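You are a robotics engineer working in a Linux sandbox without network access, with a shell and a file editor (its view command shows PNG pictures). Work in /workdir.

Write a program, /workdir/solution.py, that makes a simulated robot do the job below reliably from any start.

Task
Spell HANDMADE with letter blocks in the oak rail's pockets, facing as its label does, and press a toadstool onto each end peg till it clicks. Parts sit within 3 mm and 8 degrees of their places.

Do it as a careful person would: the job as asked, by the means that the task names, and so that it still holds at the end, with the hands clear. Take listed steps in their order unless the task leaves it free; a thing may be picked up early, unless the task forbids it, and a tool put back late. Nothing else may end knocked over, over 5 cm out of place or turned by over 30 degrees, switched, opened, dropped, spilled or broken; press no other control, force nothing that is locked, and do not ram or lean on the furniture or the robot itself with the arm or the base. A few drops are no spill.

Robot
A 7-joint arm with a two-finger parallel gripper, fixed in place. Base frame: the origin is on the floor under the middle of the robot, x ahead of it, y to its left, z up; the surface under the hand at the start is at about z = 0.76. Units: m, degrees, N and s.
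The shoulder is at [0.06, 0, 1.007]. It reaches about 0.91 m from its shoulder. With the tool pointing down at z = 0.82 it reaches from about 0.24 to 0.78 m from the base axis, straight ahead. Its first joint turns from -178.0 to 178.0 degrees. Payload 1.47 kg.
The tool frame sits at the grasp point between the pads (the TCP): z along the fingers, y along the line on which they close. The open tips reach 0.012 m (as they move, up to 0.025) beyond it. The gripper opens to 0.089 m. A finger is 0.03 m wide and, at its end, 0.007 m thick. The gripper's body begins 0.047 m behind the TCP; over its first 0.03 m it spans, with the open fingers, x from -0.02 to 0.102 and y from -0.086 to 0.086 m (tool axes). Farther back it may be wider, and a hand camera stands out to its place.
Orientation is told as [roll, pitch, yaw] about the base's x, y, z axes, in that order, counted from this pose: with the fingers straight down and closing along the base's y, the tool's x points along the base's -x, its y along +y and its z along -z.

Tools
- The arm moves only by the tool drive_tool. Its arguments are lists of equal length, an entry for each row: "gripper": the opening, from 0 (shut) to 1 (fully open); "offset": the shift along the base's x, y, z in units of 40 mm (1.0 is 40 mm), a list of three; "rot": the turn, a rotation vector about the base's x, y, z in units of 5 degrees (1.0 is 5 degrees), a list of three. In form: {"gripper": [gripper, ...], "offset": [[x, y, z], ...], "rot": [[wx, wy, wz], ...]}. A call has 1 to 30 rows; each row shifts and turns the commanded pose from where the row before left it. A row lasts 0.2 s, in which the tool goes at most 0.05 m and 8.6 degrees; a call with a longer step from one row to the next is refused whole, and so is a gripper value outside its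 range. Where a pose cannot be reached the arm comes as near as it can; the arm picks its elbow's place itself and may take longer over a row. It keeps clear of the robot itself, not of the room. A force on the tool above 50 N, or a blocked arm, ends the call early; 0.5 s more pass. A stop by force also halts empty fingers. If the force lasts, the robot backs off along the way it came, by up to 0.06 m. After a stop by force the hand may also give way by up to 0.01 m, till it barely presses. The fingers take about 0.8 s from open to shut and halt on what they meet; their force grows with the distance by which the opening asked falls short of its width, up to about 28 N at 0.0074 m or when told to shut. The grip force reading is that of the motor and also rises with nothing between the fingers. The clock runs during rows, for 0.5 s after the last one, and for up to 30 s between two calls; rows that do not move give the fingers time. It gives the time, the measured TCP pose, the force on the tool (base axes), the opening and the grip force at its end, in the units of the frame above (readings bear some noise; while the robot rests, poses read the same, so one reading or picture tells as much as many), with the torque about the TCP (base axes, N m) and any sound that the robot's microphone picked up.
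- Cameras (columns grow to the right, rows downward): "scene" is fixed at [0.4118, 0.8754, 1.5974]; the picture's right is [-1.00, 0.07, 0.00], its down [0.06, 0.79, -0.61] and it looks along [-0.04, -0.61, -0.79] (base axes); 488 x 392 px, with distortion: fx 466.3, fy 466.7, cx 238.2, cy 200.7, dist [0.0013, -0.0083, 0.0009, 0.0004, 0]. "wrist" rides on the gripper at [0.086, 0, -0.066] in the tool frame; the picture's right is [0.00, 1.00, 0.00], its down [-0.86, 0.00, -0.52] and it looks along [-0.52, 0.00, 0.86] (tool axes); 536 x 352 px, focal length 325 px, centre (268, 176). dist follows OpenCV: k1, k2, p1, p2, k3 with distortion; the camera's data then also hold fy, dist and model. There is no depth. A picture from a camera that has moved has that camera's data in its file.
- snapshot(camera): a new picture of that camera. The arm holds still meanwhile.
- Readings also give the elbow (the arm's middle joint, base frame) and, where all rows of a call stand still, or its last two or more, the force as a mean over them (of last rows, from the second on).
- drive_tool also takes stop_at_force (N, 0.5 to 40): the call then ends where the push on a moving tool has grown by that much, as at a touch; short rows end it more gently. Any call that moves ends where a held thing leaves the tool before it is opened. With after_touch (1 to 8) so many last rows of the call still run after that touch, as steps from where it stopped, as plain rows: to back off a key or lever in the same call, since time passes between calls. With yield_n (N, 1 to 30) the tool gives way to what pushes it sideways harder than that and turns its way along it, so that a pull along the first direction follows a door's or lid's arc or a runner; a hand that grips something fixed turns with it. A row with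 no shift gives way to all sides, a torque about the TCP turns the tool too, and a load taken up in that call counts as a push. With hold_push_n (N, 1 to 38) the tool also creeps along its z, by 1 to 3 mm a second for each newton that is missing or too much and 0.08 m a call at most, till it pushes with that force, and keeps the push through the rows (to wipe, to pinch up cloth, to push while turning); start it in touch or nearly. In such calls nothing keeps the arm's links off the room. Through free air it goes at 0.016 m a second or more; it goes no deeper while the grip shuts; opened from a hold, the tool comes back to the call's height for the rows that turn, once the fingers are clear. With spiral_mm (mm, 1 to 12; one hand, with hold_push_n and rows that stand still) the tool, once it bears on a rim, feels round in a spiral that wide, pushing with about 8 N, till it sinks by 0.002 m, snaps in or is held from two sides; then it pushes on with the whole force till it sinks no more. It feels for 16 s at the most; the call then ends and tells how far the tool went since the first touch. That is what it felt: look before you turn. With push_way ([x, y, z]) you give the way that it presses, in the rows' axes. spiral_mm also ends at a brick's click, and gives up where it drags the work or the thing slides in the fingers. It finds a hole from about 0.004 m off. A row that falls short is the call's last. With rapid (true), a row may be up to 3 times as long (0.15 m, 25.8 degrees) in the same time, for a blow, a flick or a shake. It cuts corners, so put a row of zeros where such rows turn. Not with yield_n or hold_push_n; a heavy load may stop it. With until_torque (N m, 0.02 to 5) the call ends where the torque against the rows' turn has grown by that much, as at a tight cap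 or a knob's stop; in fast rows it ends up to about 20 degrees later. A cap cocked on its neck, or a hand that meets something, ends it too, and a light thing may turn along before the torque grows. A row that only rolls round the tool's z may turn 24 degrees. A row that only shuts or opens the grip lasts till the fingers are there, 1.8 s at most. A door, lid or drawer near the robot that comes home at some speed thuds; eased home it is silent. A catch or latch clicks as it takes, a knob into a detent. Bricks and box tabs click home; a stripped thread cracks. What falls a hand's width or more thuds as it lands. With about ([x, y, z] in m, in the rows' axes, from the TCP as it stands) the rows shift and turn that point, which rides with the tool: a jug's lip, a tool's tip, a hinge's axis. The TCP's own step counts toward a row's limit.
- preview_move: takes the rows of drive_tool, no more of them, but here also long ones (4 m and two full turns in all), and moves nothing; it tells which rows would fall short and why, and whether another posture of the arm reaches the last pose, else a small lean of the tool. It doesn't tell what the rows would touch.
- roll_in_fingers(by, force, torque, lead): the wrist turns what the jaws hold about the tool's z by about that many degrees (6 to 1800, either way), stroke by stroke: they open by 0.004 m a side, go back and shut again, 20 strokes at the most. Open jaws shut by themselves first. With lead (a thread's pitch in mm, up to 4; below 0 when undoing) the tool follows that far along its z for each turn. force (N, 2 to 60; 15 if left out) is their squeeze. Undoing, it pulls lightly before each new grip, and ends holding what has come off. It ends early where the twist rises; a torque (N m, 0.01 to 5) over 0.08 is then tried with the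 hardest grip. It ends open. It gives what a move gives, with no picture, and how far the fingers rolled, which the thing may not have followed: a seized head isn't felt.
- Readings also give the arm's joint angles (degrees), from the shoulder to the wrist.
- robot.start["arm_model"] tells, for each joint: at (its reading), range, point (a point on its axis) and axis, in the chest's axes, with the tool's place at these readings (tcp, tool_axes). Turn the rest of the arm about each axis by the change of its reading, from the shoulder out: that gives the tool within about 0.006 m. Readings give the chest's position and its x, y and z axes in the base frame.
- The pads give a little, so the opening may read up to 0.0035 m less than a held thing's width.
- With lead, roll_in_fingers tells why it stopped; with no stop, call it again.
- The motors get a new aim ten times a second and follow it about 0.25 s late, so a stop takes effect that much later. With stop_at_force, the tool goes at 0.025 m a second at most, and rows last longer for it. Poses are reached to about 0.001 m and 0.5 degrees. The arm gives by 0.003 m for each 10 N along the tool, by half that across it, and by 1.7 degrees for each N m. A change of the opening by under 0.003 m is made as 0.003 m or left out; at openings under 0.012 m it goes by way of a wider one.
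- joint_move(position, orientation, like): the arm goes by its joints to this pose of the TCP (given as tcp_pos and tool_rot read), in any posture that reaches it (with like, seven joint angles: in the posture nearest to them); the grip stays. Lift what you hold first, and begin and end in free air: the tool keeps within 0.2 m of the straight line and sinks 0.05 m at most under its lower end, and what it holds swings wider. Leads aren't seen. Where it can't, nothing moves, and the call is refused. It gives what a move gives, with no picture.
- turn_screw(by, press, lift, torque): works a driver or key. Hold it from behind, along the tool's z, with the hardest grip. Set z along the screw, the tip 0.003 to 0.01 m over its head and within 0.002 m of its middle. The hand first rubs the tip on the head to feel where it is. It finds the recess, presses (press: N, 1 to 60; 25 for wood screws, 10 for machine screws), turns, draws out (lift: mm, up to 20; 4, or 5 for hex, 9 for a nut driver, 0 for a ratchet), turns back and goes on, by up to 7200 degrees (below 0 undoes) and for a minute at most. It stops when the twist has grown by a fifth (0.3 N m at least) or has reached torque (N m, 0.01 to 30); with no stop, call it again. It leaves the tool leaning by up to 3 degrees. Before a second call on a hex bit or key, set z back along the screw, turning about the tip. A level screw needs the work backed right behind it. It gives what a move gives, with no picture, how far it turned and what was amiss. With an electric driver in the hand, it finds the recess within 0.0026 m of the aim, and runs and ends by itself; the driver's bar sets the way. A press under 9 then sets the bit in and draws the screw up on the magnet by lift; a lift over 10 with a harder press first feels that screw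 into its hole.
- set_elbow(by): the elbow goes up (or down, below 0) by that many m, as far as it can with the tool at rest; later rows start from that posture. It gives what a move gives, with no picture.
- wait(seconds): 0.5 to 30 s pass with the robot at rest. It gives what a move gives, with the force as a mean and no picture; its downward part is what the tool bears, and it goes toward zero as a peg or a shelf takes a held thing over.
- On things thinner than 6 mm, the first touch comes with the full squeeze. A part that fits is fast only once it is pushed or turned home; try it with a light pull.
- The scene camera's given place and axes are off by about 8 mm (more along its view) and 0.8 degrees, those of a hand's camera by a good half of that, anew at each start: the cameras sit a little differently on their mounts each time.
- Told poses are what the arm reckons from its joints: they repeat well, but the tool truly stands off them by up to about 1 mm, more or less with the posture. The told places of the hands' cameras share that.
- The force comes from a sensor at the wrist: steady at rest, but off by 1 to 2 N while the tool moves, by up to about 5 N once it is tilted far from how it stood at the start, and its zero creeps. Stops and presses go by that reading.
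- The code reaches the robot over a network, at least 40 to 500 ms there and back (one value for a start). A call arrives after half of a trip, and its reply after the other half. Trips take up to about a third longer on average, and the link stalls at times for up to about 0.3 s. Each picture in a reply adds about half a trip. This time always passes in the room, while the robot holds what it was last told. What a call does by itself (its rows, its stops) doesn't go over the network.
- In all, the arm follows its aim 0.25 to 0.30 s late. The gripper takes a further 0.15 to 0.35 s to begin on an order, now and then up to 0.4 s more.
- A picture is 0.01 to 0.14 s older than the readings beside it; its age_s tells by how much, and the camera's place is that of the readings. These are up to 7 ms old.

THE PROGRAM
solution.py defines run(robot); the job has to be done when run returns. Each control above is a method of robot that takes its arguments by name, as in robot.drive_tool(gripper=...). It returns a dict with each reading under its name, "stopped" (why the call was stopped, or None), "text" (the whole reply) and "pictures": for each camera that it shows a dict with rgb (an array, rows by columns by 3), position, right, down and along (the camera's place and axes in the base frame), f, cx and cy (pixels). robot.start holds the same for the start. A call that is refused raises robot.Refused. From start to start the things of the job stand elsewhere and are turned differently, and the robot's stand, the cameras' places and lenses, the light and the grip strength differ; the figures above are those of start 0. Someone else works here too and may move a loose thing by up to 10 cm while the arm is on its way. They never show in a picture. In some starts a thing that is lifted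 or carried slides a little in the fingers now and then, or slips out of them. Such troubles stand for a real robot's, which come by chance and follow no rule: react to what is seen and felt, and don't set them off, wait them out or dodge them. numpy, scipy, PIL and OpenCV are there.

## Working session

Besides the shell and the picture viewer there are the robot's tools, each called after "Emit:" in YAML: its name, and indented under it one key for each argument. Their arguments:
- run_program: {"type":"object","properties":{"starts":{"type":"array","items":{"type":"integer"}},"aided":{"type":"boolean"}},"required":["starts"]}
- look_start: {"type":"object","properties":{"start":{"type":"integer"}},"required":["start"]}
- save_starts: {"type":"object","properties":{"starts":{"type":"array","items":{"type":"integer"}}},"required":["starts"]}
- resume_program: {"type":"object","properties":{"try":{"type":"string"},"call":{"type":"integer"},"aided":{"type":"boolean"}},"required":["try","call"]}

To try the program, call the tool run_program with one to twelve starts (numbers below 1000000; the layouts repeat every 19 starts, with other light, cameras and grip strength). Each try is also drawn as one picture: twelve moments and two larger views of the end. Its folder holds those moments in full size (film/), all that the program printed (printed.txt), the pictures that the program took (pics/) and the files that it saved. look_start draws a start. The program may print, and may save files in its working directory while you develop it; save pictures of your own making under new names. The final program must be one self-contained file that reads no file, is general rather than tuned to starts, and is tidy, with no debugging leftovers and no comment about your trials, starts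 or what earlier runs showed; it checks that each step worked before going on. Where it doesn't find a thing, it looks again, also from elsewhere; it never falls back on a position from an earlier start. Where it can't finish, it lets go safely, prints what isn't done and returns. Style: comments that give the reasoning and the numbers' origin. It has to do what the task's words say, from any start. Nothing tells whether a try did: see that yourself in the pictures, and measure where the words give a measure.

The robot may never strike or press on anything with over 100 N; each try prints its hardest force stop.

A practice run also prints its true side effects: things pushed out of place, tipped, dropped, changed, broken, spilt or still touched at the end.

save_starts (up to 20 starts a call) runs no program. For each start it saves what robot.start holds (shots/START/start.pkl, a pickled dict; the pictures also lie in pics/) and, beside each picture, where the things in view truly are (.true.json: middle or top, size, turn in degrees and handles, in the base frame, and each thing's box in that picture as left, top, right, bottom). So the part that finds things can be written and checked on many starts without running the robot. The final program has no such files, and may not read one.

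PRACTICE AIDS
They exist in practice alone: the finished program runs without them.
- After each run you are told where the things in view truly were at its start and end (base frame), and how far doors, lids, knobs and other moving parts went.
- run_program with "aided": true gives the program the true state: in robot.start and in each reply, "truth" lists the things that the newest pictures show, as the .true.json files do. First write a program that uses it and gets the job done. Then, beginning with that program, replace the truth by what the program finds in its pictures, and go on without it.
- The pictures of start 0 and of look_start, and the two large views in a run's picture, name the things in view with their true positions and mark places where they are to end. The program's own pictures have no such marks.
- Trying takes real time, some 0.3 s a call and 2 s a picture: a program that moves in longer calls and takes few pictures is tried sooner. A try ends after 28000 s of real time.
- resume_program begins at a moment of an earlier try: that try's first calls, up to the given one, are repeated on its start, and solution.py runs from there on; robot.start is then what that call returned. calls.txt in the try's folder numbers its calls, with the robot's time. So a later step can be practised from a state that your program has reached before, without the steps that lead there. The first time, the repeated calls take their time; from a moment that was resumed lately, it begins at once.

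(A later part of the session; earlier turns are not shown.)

```bash
cd /workdir && cat src/h_job.py
```

```text
# ---------------------------------------------------------------- the job

# Survey views as (x, y in the rail's frame, bearing against the rail, pitch, distance). The far ones
# overlap along the rail and beyond its ends; the near ones, from three sides, calibrate the camera.
SURVEY = [(0.40, -0.04, 0, 28, 0.34), (0.14, 0, 0, 31, 0.19), (0.07, -0.04, 0, 28, 0.36), (-0.12, 0, 0, 31, 0.19),
          (-0.25, -0.04, 0, 28, 0.36), (0, -0.035, 50, 40, 0.26), (0.14, 0, -90, 25, 0.24),
          (0.20, -0.04, 180, 28, 0.36), (-0.08, -0.04, 180, 28, 0.36), (-0.14, 0, 180, 31, 0.19),
          (-0.38, -0.02, 180, 28, 0.34)]
FARTHER = [(way * x, y, 90, 25, 0.34) for y, way in ((-0.16, 1), (0.18, -1)) for x in (-0.45, -0.15, 0.15, 0.45)]
ROUNDS = 3           # over all places, each ending with a look at the sign
TRIES = 7            # for each place: turning a block that stands on its head takes three of them
TOUCH = 3.5          # N: just over the 2 N by which the force reading is off while the tool moves
TILT = (6.0, 9.5)    # degrees along and across a block: each lifts the next bottom corner by 3.6 mm


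class Misfit(Trouble):
    """What is felt on the rail isn't what was expected, so the rail has to be measured anew."""


class Job:
    def __init__(self, robot):
        self.robot = robot
        self.arm = Arm(robot)
        self.scene = Scene(self.arm)
        self.planner = Planner(self.arm, self.scene)
        self.clicked = {}            # for each peg, whether a toadstool was heard to go home on it
        self.homes = {}              # where the blocks stood that the word has no use for

    # ------------------------------------------------------------ moving and looking

    def move(self, *frames, **options):
        """A move that is meant to touch nothing."""
        stopped = self.arm.go(*frames, **options)
        self.check_hold()
        if stopped:
            raise Trouble(stopped)

    def feel(self, *frames, force=TOUCH, step=0.002):
        """A slow move that ends at a touch; tells whether it did."""
        stopped = self.arm.go(*frames, step=step, stop_at_force=force)
        self.check_hold()
        return bool(stopped)

    def check_hold(self):
        scene = self.scene
        if scene.held and (self.arm.width < 0.012 or "left" in str(self.arm.reply["stopped"])):
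            scene.let_go()
            raise Trouble("it slipped out of the fingers")

    def straighten(self):
        """A move by the joints may sag by 0.05 m, so it starts from that much higher than a travel."""
        rise = self.scene.table + TRAVEL_HEIGHT + 0.11 - self.arm.tool[2, 3]
        if rise > 0:
            with contextlib.suppress(FellShort):
                self.move(shifted(self.arm.tool, UP * rise), step=0.03)
        self.arm.straighten()
        self.check_hold()

    def travel(self, goal, opening=None):
        """Up, across over everything, and down to the goal; from the plain posture if it won't go from this one."""
        def across():
            here, loaded = self.arm.tool, self.scene.held is not None
            way = [self.planner.raised(here, loaded), self.planner.raised(goal, loaded), goal]
            way = [b for a, b in zip([here] + way, way) if not np.allclose(a, b)]
            self.move(*way, opening=opening, step=0.03 if loaded else ROW_SHIFT)

        # Over many moves the upper arm rolls round; from about 150 degrees on it meets the robot's body.
        if abs(self.arm.reply["joint angles"][2]) > 110 and not self.scene.held:
            self.straighten()
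        try:
            across()
        except FellShort:
            self.straighten()
            across()

    def go_to_see(self, target, bearings, pitch, distance):
        """Bring the camera to the nearest pose in reach from which it sees the target like this."""
        outward = rot_z(heading(target - self.arm.shoulder))
        options = []
        swings, tips, leans = (0, 15, -15, 30, -30), (0, 10, -10), range(0, 41, 10)
        for bearing, swing, tip, lean in itertools.product(bearings, swings, tips, leans):
            tool = camera_aim(np.zeros(3), bearing + swing, pitch + tip, distance)
            tool = shifted(pose(turn(outward @ [0, -lean, 0])) @ tool, target)
            tool = self.planner.raised(tool, self.scene.held is not None)
            if self.arm.reaches(tool, 0.015):
                way = abs(self.arm.polar(tool) - self.arm.polar(self.arm.tool))[5] / 30
                options.append((abs(swing) + abs(tip) + 0.8 * lean + way, tool))
        if options:
            with contextlib.suppress(FellShort):
                self.travel(min(options, key=lambda option: option[0])[1], None if self.scene.held else FULL_OPENING)
                return True
        return False

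    def see(self, target, bearings, pitch, distance):
        return self.scene.look() if self.go_to_see(target, bearings, pitch, distance) else None

    def survey_views(self, rail, stations):
        for x, y, bearing, pitch, distance in stations:
            if self.go_to_see(apply(rail, [x, y, 0]), [heading(rail[:3, 0]) + bearing], pitch, distance):
                yield self.scene.picture()

    def rough_rail(self):
        """The rail to within a few centimetres, its -y side toward the robot."""
        level = self.scene.table + RAIL[2]
        score, rail = search_rail(View(self.robot.snapshot(camera="scene")["pictures"]["scene"]), level)
        for bearing in (60, 20, -20, -60, 100, -100):
            if score > 0.55:
                return rail if apply(inverse(rail), self.arm.shoulder)[1] < 0 else rail @ pose(rot_z(180))
            if self.go_to_see(rot_z(bearing) @ [0.6, 0, level], [bearing], 30, 0.4):
                score, rail = search_rail(self.scene.picture(), level)
        raise Trouble("the rail wasn't found")

    def survey(self):
        """Find the rail, the camera's mount, the label's side and the parts."""
        self.straighten()
        scene, rail = self.scene, self.rough_rail()
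        for view in self.survey_views(rail, [(0, 0, 0, 28, 0.36)]):
            _, rail = match_rail(view, rail, 0.07, np.arange(-6, 6.1, 1.0), 0.002, margin=0.007)
        views = list(self.survey_views(rail, SURVEY))
        # The second pass sights the rail through the corrected camera, which leaves little to mistake.
        for _ in range(2):
            rail, mount, agreeing = calibrate(views, count_pockets(views, rail))
        if agreeing < 5:
            raise Trouble("the rail wasn't seen well enough")
        scene.mount, scene.table = mount, rail[2, 3] - RAIL[2]
        scene.rail = rail = self.label_side(views, rail)
        for view in views:
            scene.follow_parts(view)
        self.homes = {part.kind: part.frame for part in scene.parts if part.kind not in (*WORD, TOADSTOOL)}

    def label_side(self, views, rail):
        """The rail's frame with the label on its -y side."""
        contrasts = [label_contrast(views, rail, -1), None]
        if contrasts[0] is None or contrasts[0] < 0.15:
            more = list(self.survey_views(rail, [(0, -0.035, 90, 45, 0.26), (0, 0.035, -90, 45, 0.26)]))
            contrasts = [label_contrast(views + more, rail, side) for side in (-1, 1)]
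        front, back = (0.15 if contrast is None else contrast for contrast in contrasts)
        return rail if front >= back else rail @ pose(rot_z(180))

    def find_rail_again(self):
        """Pockets look all alike, so the views take in both ends, on the side that the fingers don't hide."""
        scene, pitch = self.scene, POCKET_X[1] - POCKET_X[0]
        views = list(self.survey_views(scene.rail, [(0.16, 0, 180, 25, 0.36), (0, -0.04, -90, 25, 0.38),
                                                    (-0.16, 0, 0, 25, 0.36)]))
        in_hand = solids(scene.held.kind, scene.held.frame) if scene.held else []
        guesses = [scene.rail] + [match_rail(view, scene.rail, 0.14, np.arange(-45, 45.1, 1.5), 0.003, in_hand)[1]
                                  for view in views]
        fits = [scene.fit_rail(views, guess @ pose(place=[x, 0, 0]), (7, 5, 3, 2))
                for guess in guesses for x in (0, pitch, -pitch)]
        best = max(fits, key=lambda fitted: fitted.worth)
        if best.agreeing.sum() <= 0.45 * len(best.agreeing):
            raise Trouble("the rail wasn't found again")
        scene.move_rail(best.frame)
        scene.rail_lost = False

    def search(self, kind, stations, near):
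        """Look from one station after the other till no part of this kind is missing."""
        scene, examined = self.scene, []
        for view in self.survey_views(scene.rail, stations if scene.lacks(kind) else ()):
            scene.follow_parts(view)
            for place in sorted(paint_patches(view, kind, scene.table, scene.solids()), key=lambda p: norm(p - near)):
                if scene.lacks(kind) and all(norm(place - other) > 0.035 for other in examined):
                    examined.append(place)
                    self.examine(kind, place)
            if not scene.lacks(kind):
                return

    def round_up(self):
        """What has just gone missing may now be in the hand's way, so it is looked for before any grasp."""
        scene = self.scene
        for _ in range(5):
            if scene.rail_lost:
                self.find_rail_again()
            if scene.strays:
                kind, place = scene.strays.pop(0)
                x, y, _ = apply(inverse(scene.rail), place)
                self.search(kind, [(x, y, 0, 20, 0.3), (x, y, 180, 20, 0.3), (x, y, 90, 20, 0.38)], place)

    def examine(self, kind, place):
        """Two near pictures from different sides give a part's pose, however it lies; glare may spoil one."""
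        scene, outward, views = self.scene, heading(place - self.arm.shoulder), []
        for bearing, pitch in ((-55, 30), (55, 30), (0, 5)):
            view = self.see(place, [outward + bearing], pitch, 0.21)
            if not scene.lacks(kind) or (view and any(scene.identify(kind, [view, old], place) for old in views)):
                return
            views += [view] if view else []
        if len(views) == 1:
            scene.identify(kind, views, place)

    def learn_facing(self, part):
        """H and N look alike from both sides on top, and a lying block may hide a letter: see its other faces."""
        sides = [heading(part.frame[:3, k]) for k in (1, 2) if abs(part.frame[2, k]) < 0.8]
        either_end = [[side, side + 180] for side in sides]
        for bearings in either_end + [[side + turned] for side in sides for turned in (20, 200)]:
            if not part.facing_known and part in self.scene.parts:
                self.see(part.frame[:3, 3], bearings, 45, 0.2)
        if part not in self.scene.parts:
            raise Trouble("it isn't where it was")

    # ------------------------------------------------------------ handling

    def pick(self, part, plan):
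        scene, planned = self.scene, part.frame
        self.travel(backed(planned @ plan.hold, HOVER), plan.opening)
        view = scene.look()
        tool = part.frame @ plan.hold
        if part.seen_in is not view:
            scene.failed_grasps.append(tool)
            if part in scene.parts:
                scene.lose(part)
        if scene.strays or norm((planned - part.frame)[:3, 3]) > 0.008 or turn_between(planned, part.frame) > 15:
            raise Trouble("things aren't as they were last seen")
        if self.planner.room(tool, plan.width, plan.opening, scene.obstacles(part)) < 0:
            raise Trouble("there is no room for the fingers")
        if not self.feel(backed(tool, HOVER - 0.01), tool, step=0.005):
            # An upturned toadstool jumps at a touch, so the pads first just meet it and let it settle.
            if part.kind == TOADSTOOL and part.frame[2, 2] < -0.5:
                self.arm.grip(plan.width - 0.001)
            self.arm.grip(0)
            if abs(self.arm.width - plan.width + 0.001) < 0.003 and scene.take(part):
                part.slot, scene.failed_grasps = None, []
                return self.move(self.planner.raised(self.arm.tool, True), step=0.015)
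            scene.held = None
            self.arm.grip(plan.opening)
        scene.failed_grasps.append(tool)
        self.move(backed(self.arm.tool, HOVER))
        scene.look()
        raise Trouble("the fingers didn't close on it as they should")

    def holding(self, frame):
        """The tool's pose that brings the held part to this one."""
        return frame @ inverse(self.scene.in_hand)

    def release(self, goal, slot=None):
        """Open, draw back, and see whether the part still stands at its goal."""
        scene, part = self.scene, self.scene.held
        place = inverse(scene.rail) @ goal
        scene.held, part.frame, part.distance = None, goal, np.inf
        self.arm.grip(self.arm.width + 0.013)
        self.move(backed(self.arm.tool, HOVER), step=0.015)
        view = scene.picture()
        scene.follow_rail(view)
        goal = goal if slot is None else scene.rail @ place
        settling = ON_TABLE if goal[2, 2] > 0.9 or part.kind != TOADSTOOL else freedom((6, 6, 0.5), (8, 8, 10))
        frame, share, _ = fit_part([view], part.kind, goal, settling, (7, 5, 3, 2), scene.obstacles(part))
        # Touch has shown it to be home. Had it come up again onto the rim, it would seem 7 mm off.
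        if share < 0.45 or (slot is not None and norm((frame - goal)[:3, 3]) > 0.0045):
            scene.lose(part)
            raise Trouble("it doesn't stand as it should")
        part.frame, part.slot = frame if slot is None else goal, slot
        part.read(view, scene.obstacles(part))

    def come_over(self, place, height):
        """Bring the held part to just over a pose, given as a function since rail and hold get measured anew."""
        self.travel(self.planner.raised(self.holding(place(height)), True))
        self.scene.look()
        if self.scene.rail_lost:
            self.find_rail_again()
            self.travel(self.planner.raised(self.holding(place(height)), True))
            self.scene.look()
        if self.feel(self.holding(place(height + 0.02)), self.holding(place(height)), step=0.005):
            raise Misfit("something is in the way")
        self.scene.look()
        if self.scene.rail_lost:
            raise Trouble("the rail isn't where it was")

    def set_down(self, plan):
        self.come_over(lambda height: shifted(plan.goal, UP * height), 0.008)
        # The touch decides: in an awkward hold the picture may have the part's height wrong.
        self.feel(self.holding(shifted(plan.goal, UP * -0.025)))
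        self.release(plan.goal)

    def insert(self, plan):
        """Set a block into its pocket, one bottom corner first.

        The pocket leaves 0.8 mm on each side, about what the arm misses by. Tilted, the block has
        over 2 mm to spare; its corner then finds the pocket's, and it is stood up there."""
        scene, part = self.scene, self.scene.held

        def tilted(signs, tilt, outward, height):
            seat = scene.rail @ SLOTS[plan.slot][1]
            corner = np.array([*signs, -1]) * BLOCK / 2
            axes = rot_y(signs[0] * tilt * TILT[0]) @ rot_x(-signs[1] * tilt * TILT[1])
            return seat @ pose(axes, corner - axes @ corner + [*(signs * outward), POCKET[2] + height])

        def merit(signs):
            tool = self.holding(tilted(signs, 1, 0, -0.003))
            room = self.planner.room(tool, plan.width, plan.width, scene.obstacles(part))
            return min(room, 0.004) * 100 + min(self.arm.slack(tool)[1], 0.06) * 5 - lean_of(tool) / 100

        signs = max((np.array(s) for s in itertools.product((-1, 1), repeat=2)), key=merit)
        inward = np.array([-0.002, -0.0015])
        self.come_over(lambda height: tilted(signs, 1, inward, height), 0.008)
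        for _ in range(3):
            # The corner dips in by 3.4 mm before the raised edges touch the rim.
            self.move(self.holding(tilted(signs, 1, inward, 0.004)), step=0.002)
            self.feel(self.holding(tilted(signs, 1, inward, -0.006)), step=0.0012)
            depth = max(scene.foot_height() + 0.0006, -0.004)
            # 1.4 mm is the play and a little more: the arm or the loose rail gives by the rest.
            way = [tilted(signs, tilt, 0.0014, depth) for tilt in np.linspace(1, 0, 6)]
            self.move(*map(self.holding, way), step=0.0015)
            way = [tilted(signs, 0, 0.0003, height) for height in (depth - 0.002, -POCKET[2] - 0.004)]
            self.feel(*map(self.holding, way), force=6)
            if scene.foot_height() < min(depth - 0.005, 0.004 - POCKET[2]):
                return self.release(scene.rail @ SLOTS[plan.slot][1], plan.slot)
            if scene.foot_height() > depth - 0.003:
                scene.foot_touches(0)
            self.move(shifted(self.arm.tool, UP * (0.008 - scene.foot_height())), step=0.004)
            self.move(self.holding(tilted(signs, 1, inward, 0.008)), step=0.004)
            scene.look()
        raise Misfit("it didn't go into its pocket")

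    def press_on(self, plan):
        """Feel a toadstool onto its peg and press it home."""
        scene, yawed = self.scene, plan.goal[:3, :3]

        def over_peg(height, offset=(0, 0)):
            return pose(yawed, apply(scene.rail @ SLOTS[plan.slot][1], [*offset, height]))

        self.come_over(over_peg, PEG_HEIGHT + 0.007)
        clicks = self.arm.clicks
        # The peg's chamfer takes up 1 mm, so tries 1.5 mm apart leave no gaps.
        for k, offset in enumerate(np.r_[[[0, 0]] * 2, lathe([(0.0015, 0)], 6)[:, :2], lathe([(0.003, 0)], 12)[:, :2]]):
            self.move(self.holding(over_peg(PEG_HEIGHT + 0.003, offset)), step=0.002)
            if not self.feel(self.holding(over_peg(-0.008, offset)), force=5, step=0.0015):
                raise Misfit("there is nothing under it")
            if scene.foot_height() < PEG_HEIGHT / 2:
                break
            scene.foot_touches(PEG_HEIGHT)
            self.move(shifted(self.arm.tool, UP * 0.006), step=0.003)
            if k == 0:
                scene.look()
        else:
            raise Misfit("it didn't find its peg")
        self.clicked[plan.slot] = self.arm.clicks > clicks or self.press()
        self.release(over_peg(0), plan.slot)

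    def press(self):
        """Push down till a click is heard, and let off again; tells whether it was.

        The arm gives, so each step of 2.5 mm adds 4 to 8 N. Push fits take 24 N at the most, and
        one that is nearly home has 2 mm to go: beyond that the cap is sliding in the fingers."""
        arm, clicks, level, steps = self.arm, self.arm.clicks, self.arm.tool[2, 3], 0
        while arm.clicks == clicks and arm.push < 30 and level - arm.tool[2, 3] < 0.006 and steps < 12:
            steps += 1
            arm.nudge(UP * -0.0025)
        arm.nudge(UP * 0.0025 * (steps - 1))
        return arm.clicks > clicks

    def press_on_top(self, part):
        """Shut fingers can push harder than a grip on the cap holds."""
        top = apply(part.frame, [0, 0, TOP_Z])
        outward = rot_z(heading(top - self.arm.shoulder))
        leaned = (outward @ rot_y(-lean) @ rot_z(-90) @ DOWN for lean in range(0, 31, 5))
        tools = (pose(axes, top - axes[:, 2] * fingertip(0)) for axes in leaned)
        tool = next((t for t in tools if self.arm.reaches(self.planner.raised(t, False))), None)
        if tool is None:
            raise Trouble("it is out of reach")
        self.travel(shifted(tool, UP * 0.015), 0)
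        self.clicked[part.slot] = self.feel(shifted(tool, UP * -0.006)) and self.press()
        self.move(shifted(self.arm.tool, UP * 0.02))

    def put_back(self):
        """Be rid of a held part without dropping it: on a free spot or, failing that, right below."""
        scene = self.scene
        for _ in range(3):
            with contextlib.suppress(Trouble, self.robot.Refused):
                if scene.held and scene.rail_lost:
                    self.find_rail_again()
                plan = scene.held and self.planner.way_back()
                if plan:
                    self.set_down(plan)
        if scene.held:
            with contextlib.suppress(Trouble):
                self.feel(shifted(self.arm.tool, UP * (scene.table - self.arm.tool[2, 3])), step=0.004)
        if scene.held:
            scene.let_go()
            self.arm.grip(self.arm.width + 0.013)
            with contextlib.suppress(Trouble):
                self.move(backed(self.arm.tool, HOVER), step=0.015)

    # ------------------------------------------------------------ the whole

    def done(self, slot):
        part = self.scene.seated(slot)
        return part is not None and (part.kind != TOADSTOOL or self.clicked.get(slot, False))

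    def fill(self, slot):
        """One try at a place; a part that can't go there at once is first put where it can."""
        kind, scene = SLOTS[slot][0], self.scene
        # One that had no grasp may lie otherwise than it seemed to, so it is measured anew.
        for part in scene.loose(kind):
            if part.stuck:
                scene.lose(part)
        self.round_up()
        if not scene.seated(slot) and not scene.loose(kind):
            self.search(kind, SURVEY + FARTHER, scene.rail[:3, 3])
        if self.done(slot):
            return
        if scene.seated(slot):
            return self.press_on_top(scene.seated(slot))
        if not scene.loose(kind):
            raise Stuck("none was found")
        # Of two alike, one that lies on the rail is cleared first, else the nearer one is taken.
        place = (scene.rail @ SLOTS[slot][1])[:3, 3]
        for part in sorted(scene.loose(kind), key=lambda p: (p.frame[2, 3] < place[2] - 0.01,
                                                             norm(p.frame[:3, 3] - place))):
            self.learn_facing(part)
            plan = (part.facing_known and self.planner.direct(part, slot)) or self.planner.detour(part)
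            if plan:
                self.pick(part, plan)
                place_it = self.set_down if plan.slot is None else self.press_on if kind == TOADSTOOL else self.insert
                return place_it(plan)
            part.stuck = True
        raise Stuck("no grasp was found")

    def restore(self, kind):
        """One move toward standing a spare block that was knocked over where it stood before."""
        self.round_up()
        for part in self.scene.loose(kind)[:1]:
            self.learn_facing(part)
            plan = self.planner.homeward(part, self.homes[kind]) or self.planner.detour(part)
            if plan:
                self.pick(part, plan)
                return self.set_down(plan)
        raise Stuck("it can't be stood up again")

    def tidy(self):
        for kind, home in self.homes.items():
            toppled = any(part.frame[2, 2] < 0.9 for part in self.scene.loose(kind))
            for _ in range(TRIES * toppled):
                back = any(np.allclose(part.frame[:3, 2:], home[:3, 2:], atol=0.01) for part in self.scene.loose(kind))
                if back or not self.attempt(kind, self.restore, kind):
                    break

    def inspect(self):
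        """Read the sign from the label's side; what is missing or faces away is to be done again."""
        scene = self.scene
        for x in (0.16, 0, -0.16):
            self.see(apply(scene.rail, [x, 0, 0.02]), [heading(scene.rail[:3, 1])], 45, 0.24)
            if scene.rail_lost:
                self.find_rail_again()
        for part in scene.parts:
            if part.slot is not None and part.kind != TOADSTOOL and turn_between(part.frame, scene.rail) > 90:
                part.slot = None

    def work(self):
        for _ in range(ROUNDS):
            if self.scene.rail is None:
                self.attempt("rail", self.survey)
        if self.scene.rail is None:
            return
        # The word comes first; the second pass adds the pegs.
        for slots in (range(len(WORD)), range(len(SLOTS))):
            for _ in range(ROUNDS):
                for slot in slots:
                    for _ in range(TRIES):
                        if self.done(slot) or not self.attempt(SLOTS[slot][0], self.fill, slot):
                            break
                self.attempt("sign", self.inspect)
                if all(map(self.done, slots)):
                    break
        self.attempt("table", self.round_up)
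        self.tidy()

    def attempt(self, what, step, *arguments):
        """Runs a step and leaves the hand empty; tells whether another try is worth while."""
        try:
            step(*arguments)
        except (Trouble, self.robot.Refused) as trouble:
            print(f"{what}: {trouble}")
            self.scene.rail_lost |= isinstance(trouble, Misfit)
            self.put_back()
            return not isinstance(trouble, Stuck)
        return True

    def finish(self):
        """Leave the hand empty and well back from the sign, and say how things stand."""
        rail = self.scene.rail
        self.put_back()
        with contextlib.suppress(Trouble, self.robot.Refused):
            self.move(self.planner.raised(self.arm.tool, True))
            if rail is not None:
                self.go_to_see(rail[:3, 3], [heading(rail[:3, 1])], 30, 0.42)
        left = [f"{kind} (place {slot + 1})" for slot, (kind, _) in enumerate(SLOTS) if not self.done(slot)]
        print("Not done: " + ", ".join(left) if left else "HANDMADE is spelt and both toadstools have clicked home.")


def run(robot):
    job = Job(robot)
    try:
        job.work()
    finally:
        job.finish()
```

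```bash
cd /workdir && cat src/g_plan.py
```

```text
# ---------------------------------------------------------------- planning a grasp

PAD = 0.010          # the middle of the pads lies this far beyond the TCP
TRAVEL_HEIGHT = 0.10  # over the table: 13 mm more than a toadstool on its peg, the tallest thing on the way
HOVER = 0.065        # this far back from its grasp, a part is in the middle of the wrist picture
SINK = 0.005         # in laying a part down the tips may come first; it then settles by 3 mm at the most
OUT_OF_REACH = -1.0  # in place of a clearance
# Ways to bend a grasp, as shifts along the tool's x and z and turns about them. For awkward places: off
# to one side or with the very tips. For the worst: askew as well, so that the jaws turn the part as they shut.
PLAIN = ((0, 0, 0, 0),)
AWKWARD = PLAIN + ((0.007, 0, 0, 0), (-0.007, 0, 0, 0), (0, -0.007, 0, 0))
ASKEW = tuple((x, z, *skew) for x, z, _, _ in AWKWARD for skew in ((0, 0), (11, 0), (-11, 0), (0, 11), (0, -11)))
# Gripper body, camera and wrist in the tool's frame, from the task's figures and the scene picture.
BODY = [box([-0.02, -0.05, -0.077], [0.02, 0.05, -0.047]), box([0.02, -0.02, -0.10], [0.104, 0.02, -0.047]),
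        box([-0.045, -0.065, -0.28], [0.045, 0.065, -0.077])]


def surface(solid, spacing):
    frame, half = solid
    grid = np.stack(np.meshgrid(*(np.linspace(-h, h, int(2 * h / spacing) + 2) for h in half)), -1).reshape(-1, 3)
    return apply(frame, grid[(abs(grid) > half - 1e-9).any(axis=1)])


@functools.lru_cache(maxsize=None)
def hand_points(opening):
    return np.concatenate([surface(solid, 0.008) for solid in finger_boxes(opening, shape=PADDED_FINGER)]
                          + [surface(solid, 0.02) for solid in BODY])


def clearance(points, obstacles, table):
    """The least distance of the points from the table and the boxes, counted up to 20 mm."""
    least = min(0.02, points[:, 2].min() - table)
    points = points[points[:, 2] < table + TRAVEL_HEIGHT + 0.02]
    for frame, half in obstacles if len(points) else ():
        near = np.linalg.norm(points - frame[:3, 3], axis=1) < norm(half) + 0.02
        if near.any():
            least = min(least, box_distance(points[near], (frame, half)).min())
    return least


def backed(tool, distance):
    return tool @ pose(place=[0, 0, -distance])


def lean_of(frame):
    """Degrees between a frame's z axis and the vertical, be it up or down."""
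    return float(np.degrees(np.arccos(min(1.0, abs(frame[2, 2])))))


def lean_cost(tool):
    """Beyond 40 degrees the hand's body comes down among the parts."""
    return (lean_of(tool) + max(0, lean_of(tool) - 40)) / 10


def lowest(tool, opening):
    return (hand_points(opening) @ tool[2, :3]).min() + tool[2, 3]


def rests(kind, hold, width, more):
    """How a part can be put on the table with level jaws: its axes, up to a turn about the vertical.

    `more` is the number of moves that may follow: with none it has to stand, with one it may
    lie, with two it may also be on its head."""
    closing = hold[:3, 1]
    if not more:
        ups = [UP]
    elif kind == TOADSTOOL:
        # It comes to lie on rim and foot, 71 degrees over; let go at 80 degrees it tips that way too.
        ups = [turn(unit(closing * [1, 1, 0]) * tilt) @ UP for tilt in (71, -71, 80, -80)]
    else:
        ups = [side * axis for axis in np.eye(3)[:2] for side in (1, -1)]
    turns = [levelling(up, UP) for up in ups] + [rot_x(180)] * (more > 1)
    return [axes for axes in turns if abs(axes[2] @ closing) < 0.2 and axes[2] @ hold[:3, 2] < -0.3
            and lowest(resting(kind, axes, (0, 0), 0) @ hold, width) > 0.002 - SINK * bool(more)]


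Plan = collections.namedtuple("Plan", "hold width opening goal slot")   # hold: the tool in the part's frame


class Planner:
    """Finds one hold that serves both to pick a part up and to put it down."""

    def __init__(self, arm, scene):
        self.arm, self.scene = arm, scene

    def raised(self, tool, loaded):
        """The pose lifted, if need be, till the hand and what it holds pass over everything."""
        drop = max(0.05 if loaded else 0.026, tool[2, 3] - lowest(tool, FULL_OPENING))
        return shifted(tool, UP * max(0, self.scene.table + TRAVEL_HEIGHT + drop - tool[2, 3]))

    def room(self, tool, width, opening, obstacles):
        """Clearance of the hand at a pose and on its way there."""
        if not all(map(self.arm.reaches, (tool, self.raised(tool, True), self.raised(backed(tool, HOVER), False)))):
            return OUT_OF_REACH
        stations = [(tool, width)] + [(backed(tool, distance), opening) for distance in (0, 0.015, 0.035, HOVER)]
        points = np.concatenate([apply(frame, hand_points(gap)) for frame, gap in stations])
        return clearance(points, obstacles, self.scene.table)

    def clutter_cost(self, tool):
        """For the share of the hand that hangs low over anything but bare cloth, where unknown things may stand.

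        The more the hand leans, the lower it hangs. Right by the tips, most of that is just the part itself."""
        points = apply(tool, hand_points(FULL_OPENING)[::3])
        low = (points[:, 2] < self.scene.table + 0.07) & ~on_map(self.scene.cloth, points)
        aside = np.linalg.norm((points - tool[:3, 3])[:, :2], axis=1) > 0.05
        return np.mean(low * (10 + aside * lean_of(tool)))

    def grasps(self, part, leans, bends):
        """Tool poses with the pads on the part and the tips off the table, as (cost, tool, width)."""
        axes, middle, cap = part.frame[:3, :3], part.frame[:3, 3], []
        if part.kind == TOADSTOOL:
            # From above, the pads can take only the cap's drum, or the foot of one that has tumbled.
            # An upturned cap pops up between them, so there they take the foot's very end.
            slanted, upturned = lean_of(part.frame) > 10, axes[2, 2] < -0.5
            level = unit(np.cross(UP, axes[:, 2])) if slanted else axes[:, 0]
            handles = [(2 * CAP_RADIUS, 0.003)] + [(0.022, -0.018)] * int(axes[2, 2] < 0.5)
            handles = [(0.022, -0.023)] if upturned else handles
            closings = [(turn(axes[:, 2] * a) @ level, width, middle + z * axes[:, 2])
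                        for a in range(0, 360, 180 if slanted and bends != ASKEW else 20) for width, z in handles]
            cap = solids(part.kind, shifted(part.frame, UP * SUNK * upturned))[:-1]
        else:
            # The pads take the half that is to be the upper one, so the tips stay clear of the rail.
            # A lying block may have that half wedged; by the other one it can be laid elsewhere.
            halves = [side * 0.0135 * axes[:, 2] for side in (1, -1) if side * axes[2, 2] > -0.5]
            closings = [(side * axes[:, k], BLOCK[k], middle + half) for k in range(3) for side in (1, -1)
                        for half in (halves if k < 2 else [0])]
        for (closing, width, pad), lean, (x, z, roll, twist) in itertools.product(closings, leans, bends):
            if abs(closing[2]) > 0.65:
                continue
            along = turn(closing * lean) @ unit(closing * closing[2] - UP)
            tool = pose(np.column_stack([np.cross(closing, along), closing, along]) @ turn([roll, 0, twist]), pad)
            # 2.5 mm nearer to the camera, a block's far edge is in the picture too.
            tool = tool @ pose(place=[x - 0.0025 * (part.kind != TOADSTOOL), 0, z - PAD])
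            tool = shifted(tool, UP * max(0, self.scene.table + 0.004 - lowest(tool, width)))
            across, _, ahead = apply(inverse(tool), pad)
            if abs(across) > 0.012 or ahead > fingertip(width) - 0.005:
                continue
            if not cap or width > CAP_RADIUS * 1.5 or clearance(apply(tool, hand_points(width)), cap,
                                                                self.scene.table) > 0.002:
                yield lean_cost(tool) + 300 * np.hypot(x, z) + np.hypot(roll, twist) / 4, tool, width

    def holds(self, part, grasps):
        """Those of the grasps that are clear where the part is now, as (cost, hold, width, opening)."""
        obstacles, skin, found = self.scene.obstacles(part), apply(part.frame, SKINS[part.kind][0][::7]), []
        for cost, tool, width in grasps:
            # Something unseen may be in the way: another lean is tried first, then another pair of faces.
            failed = [other for other in self.scene.failed_grasps
                      if norm((tool - other)[:3, 3]) < 0.025 and abs(tool[:3, 1] @ other[:3, 1]) > 0.9]
            if len(failed) >= 3:
                continue
            cost += self.clutter_cost(tool) + sum(1 + 2 * (turn_between(tool, other) < 8) for other in failed)
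            # The picture before the grasp has to show half of the part at least.
            cost += 20 * max(0, 0.7 - in_sight(apply(backed(tool, HOVER), CAMERA), skin, obstacles).mean())
            # 8 mm of play on each side, or less where the neighbours stand close.
            for play in (0.016, 0.012, 0.008):
                room = self.room(tool, width, width + play, obstacles)
                if room > 0.002:
                    tight = (0.016 - play) * 200 + 500 * max(0, 0.007 - room)
                    found.append((cost + tight, inverse(part.frame) @ tool, width, width + play))
                if room > 0.007 or room == OUT_OF_REACH:
                    break
        return found

    def workable(self, part, options):
        """Of the (cost, plan), those whose way down is clear too, the cheapest first."""
        obstacles, refused = self.scene.obstacles(part), []
        for _, plan in sorted(options, key=lambda option: option[0]):
            ends = part.frame @ plan.hold, plan.goal @ plan.hold
            if any(norm((a - b)[:3, 3]) < 0.02 and turn_between(a, b) < 4 for a in ends for b in refused):
                continue
            end = shifted(ends[1], UP * SINK * (plan.goal[2, 2] < 0.9))
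            if self.room(end, plan.width, plan.width + 0.012, obstacles) < 0.002:
                continue
            # A leaning hand may bring the wrist to its stops, which only the robot itself knows well.
            for tool in ends:
                if lean_of(tool) > 12 and not self.arm.could_go(self.raised(tool, True), tool, backed(tool, HOVER)):
                    refused.append(tool)
                    break
            else:
                yield plan
            if len(refused) > 30:
                return

    def upright_holds(self, part):
        return self.holds(part, self.grasps(part, range(-30, 31, 5), PLAIN)) if part.frame[2, 2] > 0.9 else []

    def homeward(self, part, home):
        options = [(cost, Plan(*hold, home, None)) for cost, *hold in self.upright_holds(part)]
        return next(self.workable(part, options), None)

    def direct(self, part, slot):
        """Straight to its place on the rail."""
        rail, options = self.scene.rail, []
        for cost, hold, width, opening in self.upright_holds(part):
            for yaw in range(0, 360, 20) if part.kind == TOADSTOOL else (0,):
                goal = rail @ SLOTS[slot][1] @ pose(rot_z(yaw))
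                # The camera should stand over the rail, where bare pockets or an end show the rail's place.
                camera_side = (inverse(rail) @ goal @ hold)[0, 0]
                wanted = np.sign(SLOTS[slot][1][0, 3]) if part.kind == TOADSTOOL else 1
                extra = 3 * (1 - abs(camera_side)) + 0.7 * (1 - wanted * camera_side)
                options.append((cost + extra, Plan(hold, width, opening, goal, slot)))
        return next(self.workable(part, options), None)

    def free_spots(self, part, count=8):
        """Bare cloth within easy reach as (cost, place): near the part, and well away from other things."""
        bearing = heading(part.frame[:3, 3] - self.arm.shoulder)
        spots = np.array([self.arm.shoulder * [1, 1, 0] + rot_z(bearing + a) @ [r, 0, self.scene.table + 0.02]
                          for r in np.arange(0.34, 0.63, 0.02) for a in np.arange(-90, 91, 2.0)])
        bare = on_map(cv2.distanceTransform(self.scene.cloth.astype(np.uint8), cv2.DIST_L2, 5), spots) * MAP_CELL
        room = np.min([bare] + [box_distance(spots, solid) for solid in self.scene.obstacles(part)], axis=0)
        # The open fingers need 75 mm; a hand that leans by 55 degrees hangs low for 140 mm.
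        costs = 100 * np.maximum(0, 0.075 - room) + 15 * np.maximum(0, 0.14 - room)
        costs += 6 * np.linalg.norm(spots - part.frame[:3, 3], axis=1)
        chosen = []
        for k in np.argsort(costs):
            if len(chosen) < count and room[k] > 0.04 and all(norm(spots[k] - s) > 0.04 for _, s in chosen):
                chosen.append((costs[k], spots[k]))
        return chosen

    def ways_down(self, part, holds, more):
        """Plans for putting the part on a free spot."""
        spots, options = self.free_spots(part), []
        for cost, hold, width, opening in holds:
            for axes, (spot_cost, spot) in itertools.product(rests(part.kind, hold, width, more), spots):
                # Standing, it is best turned as it will be in the rail. Lying, it is best across the
                # arm's reach: the wrist is then neither too near nor too far when the hand leans.
                across = heading(spot - self.arm.shoulder) + 90 - heading(axes[:, 2])
                best, weight = (across, 4) if more else (heading(self.scene.rail[:3, 0]), 1)
                for off in range(0, 360, 30):
                    goal = resting(part.kind, rot_z(best + off) @ axes, spot, self.scene.table)
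                    extra = lean_cost(goal @ hold) + self.clutter_cost(goal @ hold)
                    extra += spot_cost + weight * abs(np.sin(np.radians(off)))
                    options.append((cost + extra, Plan(hold, width, opening, goal, None)))
        return self.workable(part, options)

    def route(self, part, more, bends=AWKWARD):
        """The first move of a row of 1 + `more` that leave the part standing on a free spot."""
        grasps = [(cost, tool, width) for cost, tool, width in self.grasps(part, range(-70, 71, 5), bends)
                  if rests(part.kind, inverse(part.frame) @ tool, width, more)]
        holds = sorted(self.holds(part, grasps), key=lambda hold: hold[0])[:80]
        here, dead_ends = part.frame, []
        for plan in self.ways_down(part, holds, more):
            if any(norm((plan.goal - end)[:3, 3]) < 0.02 and turn_between(plan.goal, end) < 45 for end in dead_ends):
                continue
            part.frame = plan.goal
            onward = not more or self.route(part, more - 1)
            part.frame = here
            if onward:
                return plan
            dead_ends.append(plan.goal)
            if len(dead_ends) > 10:
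                break
        return None

    def detour(self, part):
        """The shortest route comes first, so each move brings the end nearer."""
        routes = (self.route(part, more, bends) for bends in (AWKWARD, ASKEW)
                  for more in range(1 if part.frame[2, 2] > 0.9 else 3))
        return next(filter(None, routes), None)

    def way_back(self):
        """Somewhere to put the held part down as it is held."""
        part, width = self.scene.held, round(self.arm.width, 3)
        held = [(0, inverse(self.scene.in_hand), width, width + 0.012)]
        return next((plan for more in range(3) for plan in self.ways_down(part, held, more)), None)
```

View /workdir/runs/045_start26/film.png

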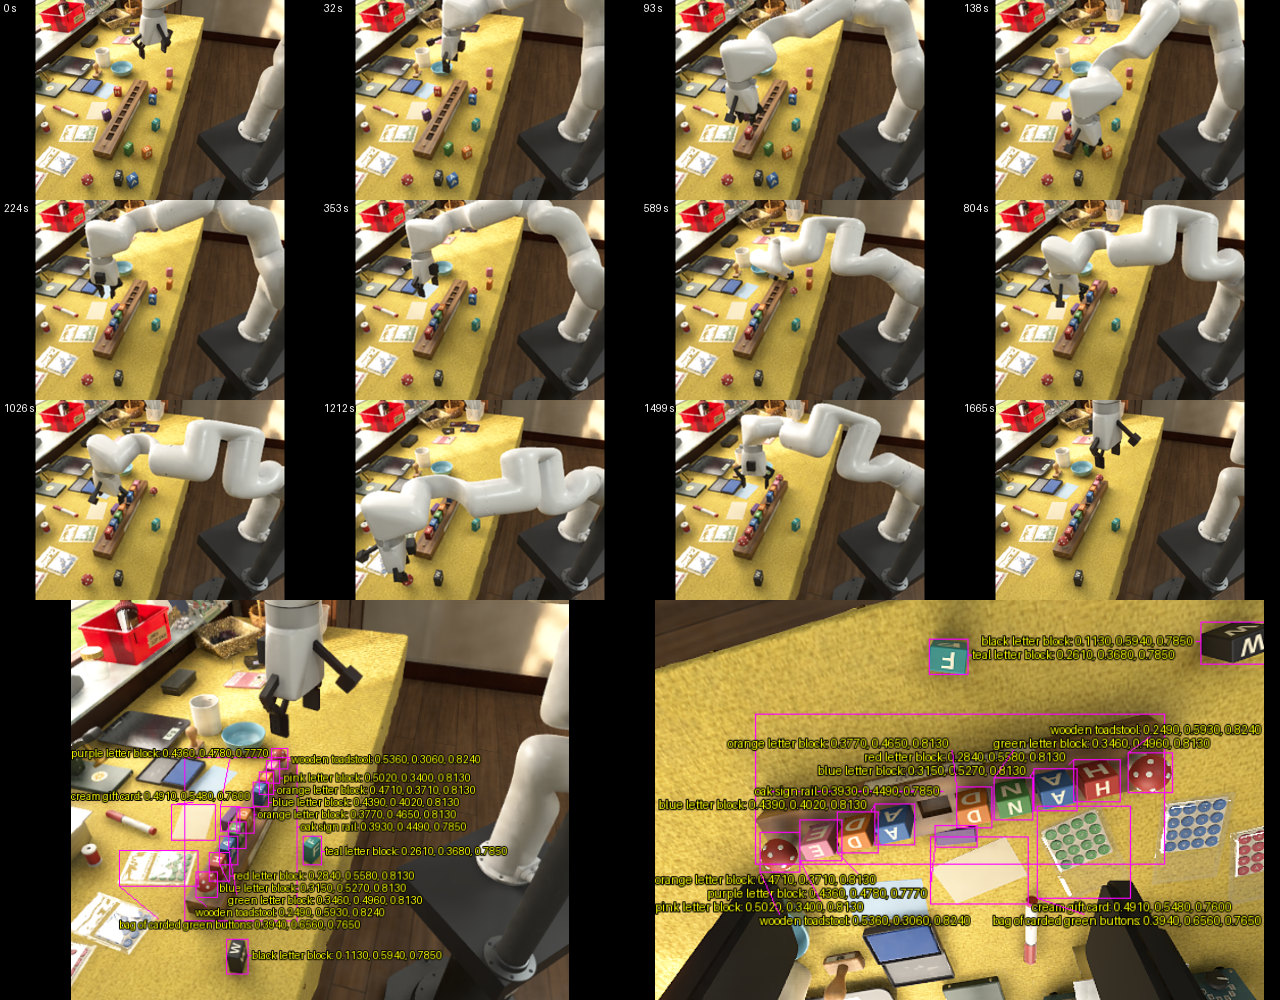

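```bash
cd /workdir && sed -n 176,266p runs/045_start26/log.txt | cut -c1-200
```

```text
    held M slid [-0.4  0.3 -0.3] [ 0.1 -0.4  0. ] share 0.99 err [-0.8 -0.1 -0.2] yaw 96/96 tilt 0/0
    go t=222.2 n=8  tcp [413.9 527.2 909.2] F [-0.7, -0.2, -0.6] w 0.0221 g 25.5 J [-13   8 135] held [-37.8  69.1  86.9][  0.5  -0.2 141.2] 
 INSERT
DROP M row 3 of 30
PRINT M: it slipped out of the fingers
 PUT_BACK
FILL 4 M cpu 23
 SEARCH
    go t=231.7 n=23  tcp [392.6 525.7 999.3] F [-0.4, -0.2, -0.2] w 0.0883 g 0.1 J [ 28  -3 -76]  
  PIC 35 wrist
 EXAMINE
    go t=235.0 n=7  tcp [419.5 472.7 892.7] F [-0.3, -0.3, -0.2] w 0.0883 g 0.1 J [  28  -14 -115]  
  PIC 36 wrist
    railfit [ 0.5  0.1 -0.7][ 0.   0.  -0.3] share 0.86 n 160 cross 0.75 n 16 worth 212
    go t=242.8 n=30  tcp [444.2 454.7 893.3] F [-0.5, -0.4, -0.3] w 0.0883 g 0.2 J [-10   4 106]  
    go t=244.3 n=3  tcp [445.1 453.9 893.3] F [-0.5, -0.3, -0.2] w 0.0883 g 0.2 J [-15   7 119]  
  PIC 37 wrist
    railfit [ 0.1 -0.3  0.9][0.  0.  0.3] share 0.84 n 161 cross 1.00 n 20 worth 90
    IDENTIFIED M None [ 14.4  53.8 -23.4][125.3 -21.7 127. ] err [ 0.8  0.3 -0.7] yaw -145/-55 tilt 90/90
    go t=249.6 n=15  tcp [463.3 486.5 885. ] F [-0.2, -0.3, -0.1] w 0.0883 g 0.0 J [ 7 -1 15]  
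  PIC 38 wrist
    railfit [-0.6  0.5  0.5][ 0.  0. -0.] share 0.99 n 172 cross 1.00 n 23 worth 225
    go t=254.1 n=14  tcp [412.5 508.7 885.2] F [-0.4, -0.1, 0.0] w 0.0883 g 0.0 J [ 18 -24 -54]  
  PIC 39 wrist
    railfit [ 1.5 -1.3 -1.3][ 0.   0.  -0.1] share 0.99 n 217 cross 1.00 n 45 worth 261
    go t=258.3 n=11  tcp [451.4 495.6 884.9] F [-0.3, -0.5, -0.1] w 0.0883 g 0.0 J [10 -7  1]  
  PIC 40 wrist
    railfit [-1.3  0.9  1.1][0.  0.  0.2] share 0.96 n 165 cross 1.00 n 26 worth 199
    go t=264.1 n=21  tcp [432.7 432.7 885.8] F [-1.0, -0.5, 0.1] w 0.0883 g 0.0 J [-12  18 129]  
  PIC 41 wrist
    railfit [ 0.4 -0.5  0.1][ 0.   0.  -0.2] share 0.96 n 157 cross 0.95 n 21 worth 195
    go t=272.3 n=30  tcp [403.4 496.1 885.9] F [-0.8, -0.3, 0.1] w 0.0883 g 0.1 J [ 17 -24 -65]  
    go t=273.6 n=2  tcp [402.7 498.  885.8] F [-0.7, -0.2, -0.2] w 0.0883 g 0.1 J [ 18 -26 -72]  
  PIC 42 wrist
    railfit [ 0.9  0.1 -0.9][ 0.   0.  -0.1] share 0.97 n 208 cross 1.00 n 38 worth 202
    go t=280.4 n=24  tcp [473.9 451.1 885.8] F [-0.3, -0.1, 0.3] w 0.0883 g 0.0 J [-6 18 70]  
  PIC 43 wrist
    railfit [-0.7  0.2  0.9][0.  0.  0.2] share 0.90 n 198 cross 1.00 n 29 worth 217
 PICK M [ 15.3  53.1 -23.8][-125.5   21.2 -127.2] lean 0->10 w 0.05 0.066 tilt 90->90 goal [315.2 -20.2 -23.6][114.2 -23.9 114.2] None cpu 46
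    go t=303.9 n=13  tcp [443.8 478.  851.8] F [-0.4, -0.3, 0.0] w 0.0665 g 0.0 J [ 5 -4  7]  
  PIC 44 wrist
    railfit [-0.5  0.4  0.3][0.  0.  0.1] share 0.93 n 129 cross 1.00 n 20 worth 141
PRINT M: things aren't as they were last seen
 PUT_BACK
FILL 4 M cpu 46
 SEARCH
    go t=308.3 n=14  tcp [ 417.9  496.9 1001.1] F [-0.1, -0.3, 0.2] w 0.0883 g 0.0 J [ 26  -1 -81]  
  PIC 45 wrist
 EXAMINE
    go t=311.7 n=7  tcp [418.  474.4 892.6] F [-0.3, -0.2, 0.2] w 0.0883 g 0.0 J [  26  -14 -115]  
  PIC 46 wrist
    railfit [ 0.4 -0.1 -1.8][ 0.   0.  -0.3] share 0.89 n 161 cross 0.69 n 16 worth 229
    go t=319.5 n=30  tcp [442.4 455.1 892.9] F [-0.2, -0.6, 0.2] w 0.0883 g 0.0 J [-13   6 104]  
    go t=321.0 n=3  tcp [444.7 454.4 892.9] F [-0.5, -0.4, 0.2] w 0.0883 g 0.0 J [-16   8 119]  
  PIC 47 wrist
    railfit [ 0.3 -0.3  1.2][0.  0.  0.3] share 0.86 n 162 cross 1.00 n 20 worth 104
    go t=324.1 n=5  tcp [430.5 486.8 894.2] F [-0.3, -0.2, 0.0] w 0.0883 g 0.0 J [-21   3 152]  
  PIC 48 wrist
    railfit [-0.5  0.2  0.2][ 0.   0.  -0.2] share 0.79 n 155 cross 0.95 n 20 worth 38
    IDENTIFIED M None [ 14.1  51.3 -23.5][122.  -10.8 122. ] err [-1.2 -1.2 -0.6] yaw -59/-55 tilt 90/90
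    go t=330.2 n=19  tcp [461.6 485.  885.4] F [-0.4, -0.2, 0.3] w 0.0883 g 0.0 J [ 8 -1 16]  
  PIC 49 wrist
    railfit [-0.4  0.4  0.4][0.  0.  0.3] share 0.98 n 171 cross 1.00 n 21 worth 221
 PICK M [ 14.3  50.5 -24.2][122.2 -10.5 122.2] lean 0->0 w 0.05 0.066 tilt 90->90 goal [314.2 -20.5 -23.9][114.3 -23.8 114.3] None cpu 72
    go t=355.3 n=4  tcp [440.1 478.3 850.8] F [-0.3, -0.3, -0.1] w 0.0665 g 0.0 J [ 7 -5  8]  
  PIC 50 wrist
    railfit [ 0.1 -0.4 -0.2][0. 0. 0.] share 0.91 n 126 cross 0.95 n 20 worth 123
    go t=360.0 n=15 {'stop_at_force': 3.5} tcp [440.2 477.8 785.9] F [-0.6, -0.4, 0.0] w 0.0665 g 0.0 J [ 6 -6  8]  
    go t=361.9 n=1  tcp [440.2 477.8 786.3] F [-0.6, -0.2, 0.1] w 0.0528 g 25.9 J [ 6 -6  9]  
    go t=363.4 n=1  tcp [440.2 477.8 786.2] F [-0.6, -0.4, 0.0] w 0.0655 g 0.1 J [ 6 -6  8]  
    go t=365.0 n=3  tcp [440.  477.7 851.4] F [-0.6, -0.1, -0.1] w 0.0655 g 0.0 J [ 7 -5  8]  
  PIC 51 wrist
    railfit [ 0.2 -0.  -0.1][ 0.  0. -0.] share 0.94 n 126 cross 0.95 n 20 worth 141
PRINT M: the fingers didn't close on it as they should
 PUT_BACK
FILL 4 M cpu 72
 PICK M [ 14.1  50.2 -24.8][122.4 -10.2 122.3] lean 0->0 w 0.05 0.066 tilt 90->90 goal [313.8 -20.3 -23.6][114.3 -23.9 114.3] None cpu 93
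    go t=388.7 n=4  tcp [439.7 477.2 851.5] F [-0.5, -0.1, 0.0] w 0.0655 g 0.1 J [ 8 -5  7]  
  PIC 52 wrist
    railfit [-0.2 -0.1  0.3][0. 0. 0.] share 0.91 n 126 cross 0.95 n 20 worth 137
    go t=393.5 n=16 {'stop_at_force': 3.5} tcp [439.7 477.8 785.9] F [-0.5, -0.3, 0.2] w 0.0655 g 0.2 J [ 7 -6  8]  
    go t=395.5 n=1  tcp [439.6 477.7 785.8] F [-0.4, -0.2, 0.2] w 0.0528 g 26.0 J [ 7 -6  8]  
    go t=397.0 n=1  tcp [439.6 477.7 785.8] F [-0.5, -0.2, 0.2] w 0.0655 g 0.0 J [ 7 -6  8]  
    go t=398.4 n=3  tcp [439.2 477.1 850.7] F [-0.5, -0.2, 0.0] w 0.0655 g 0.0 J [ 8 -5  8]  
  PIC 53 wrist
    railfit [ 0.   0.2 -0.1][ 0.  0. -0.] share 0.94 n 126 cross 1.00 n 20 worth 141
PRINT M: the fingers didn't close on it as they should
 PUT_BACK
FILL 4 M cpu 93
PRINT M: no grasp was found
 PUT_BACK
```

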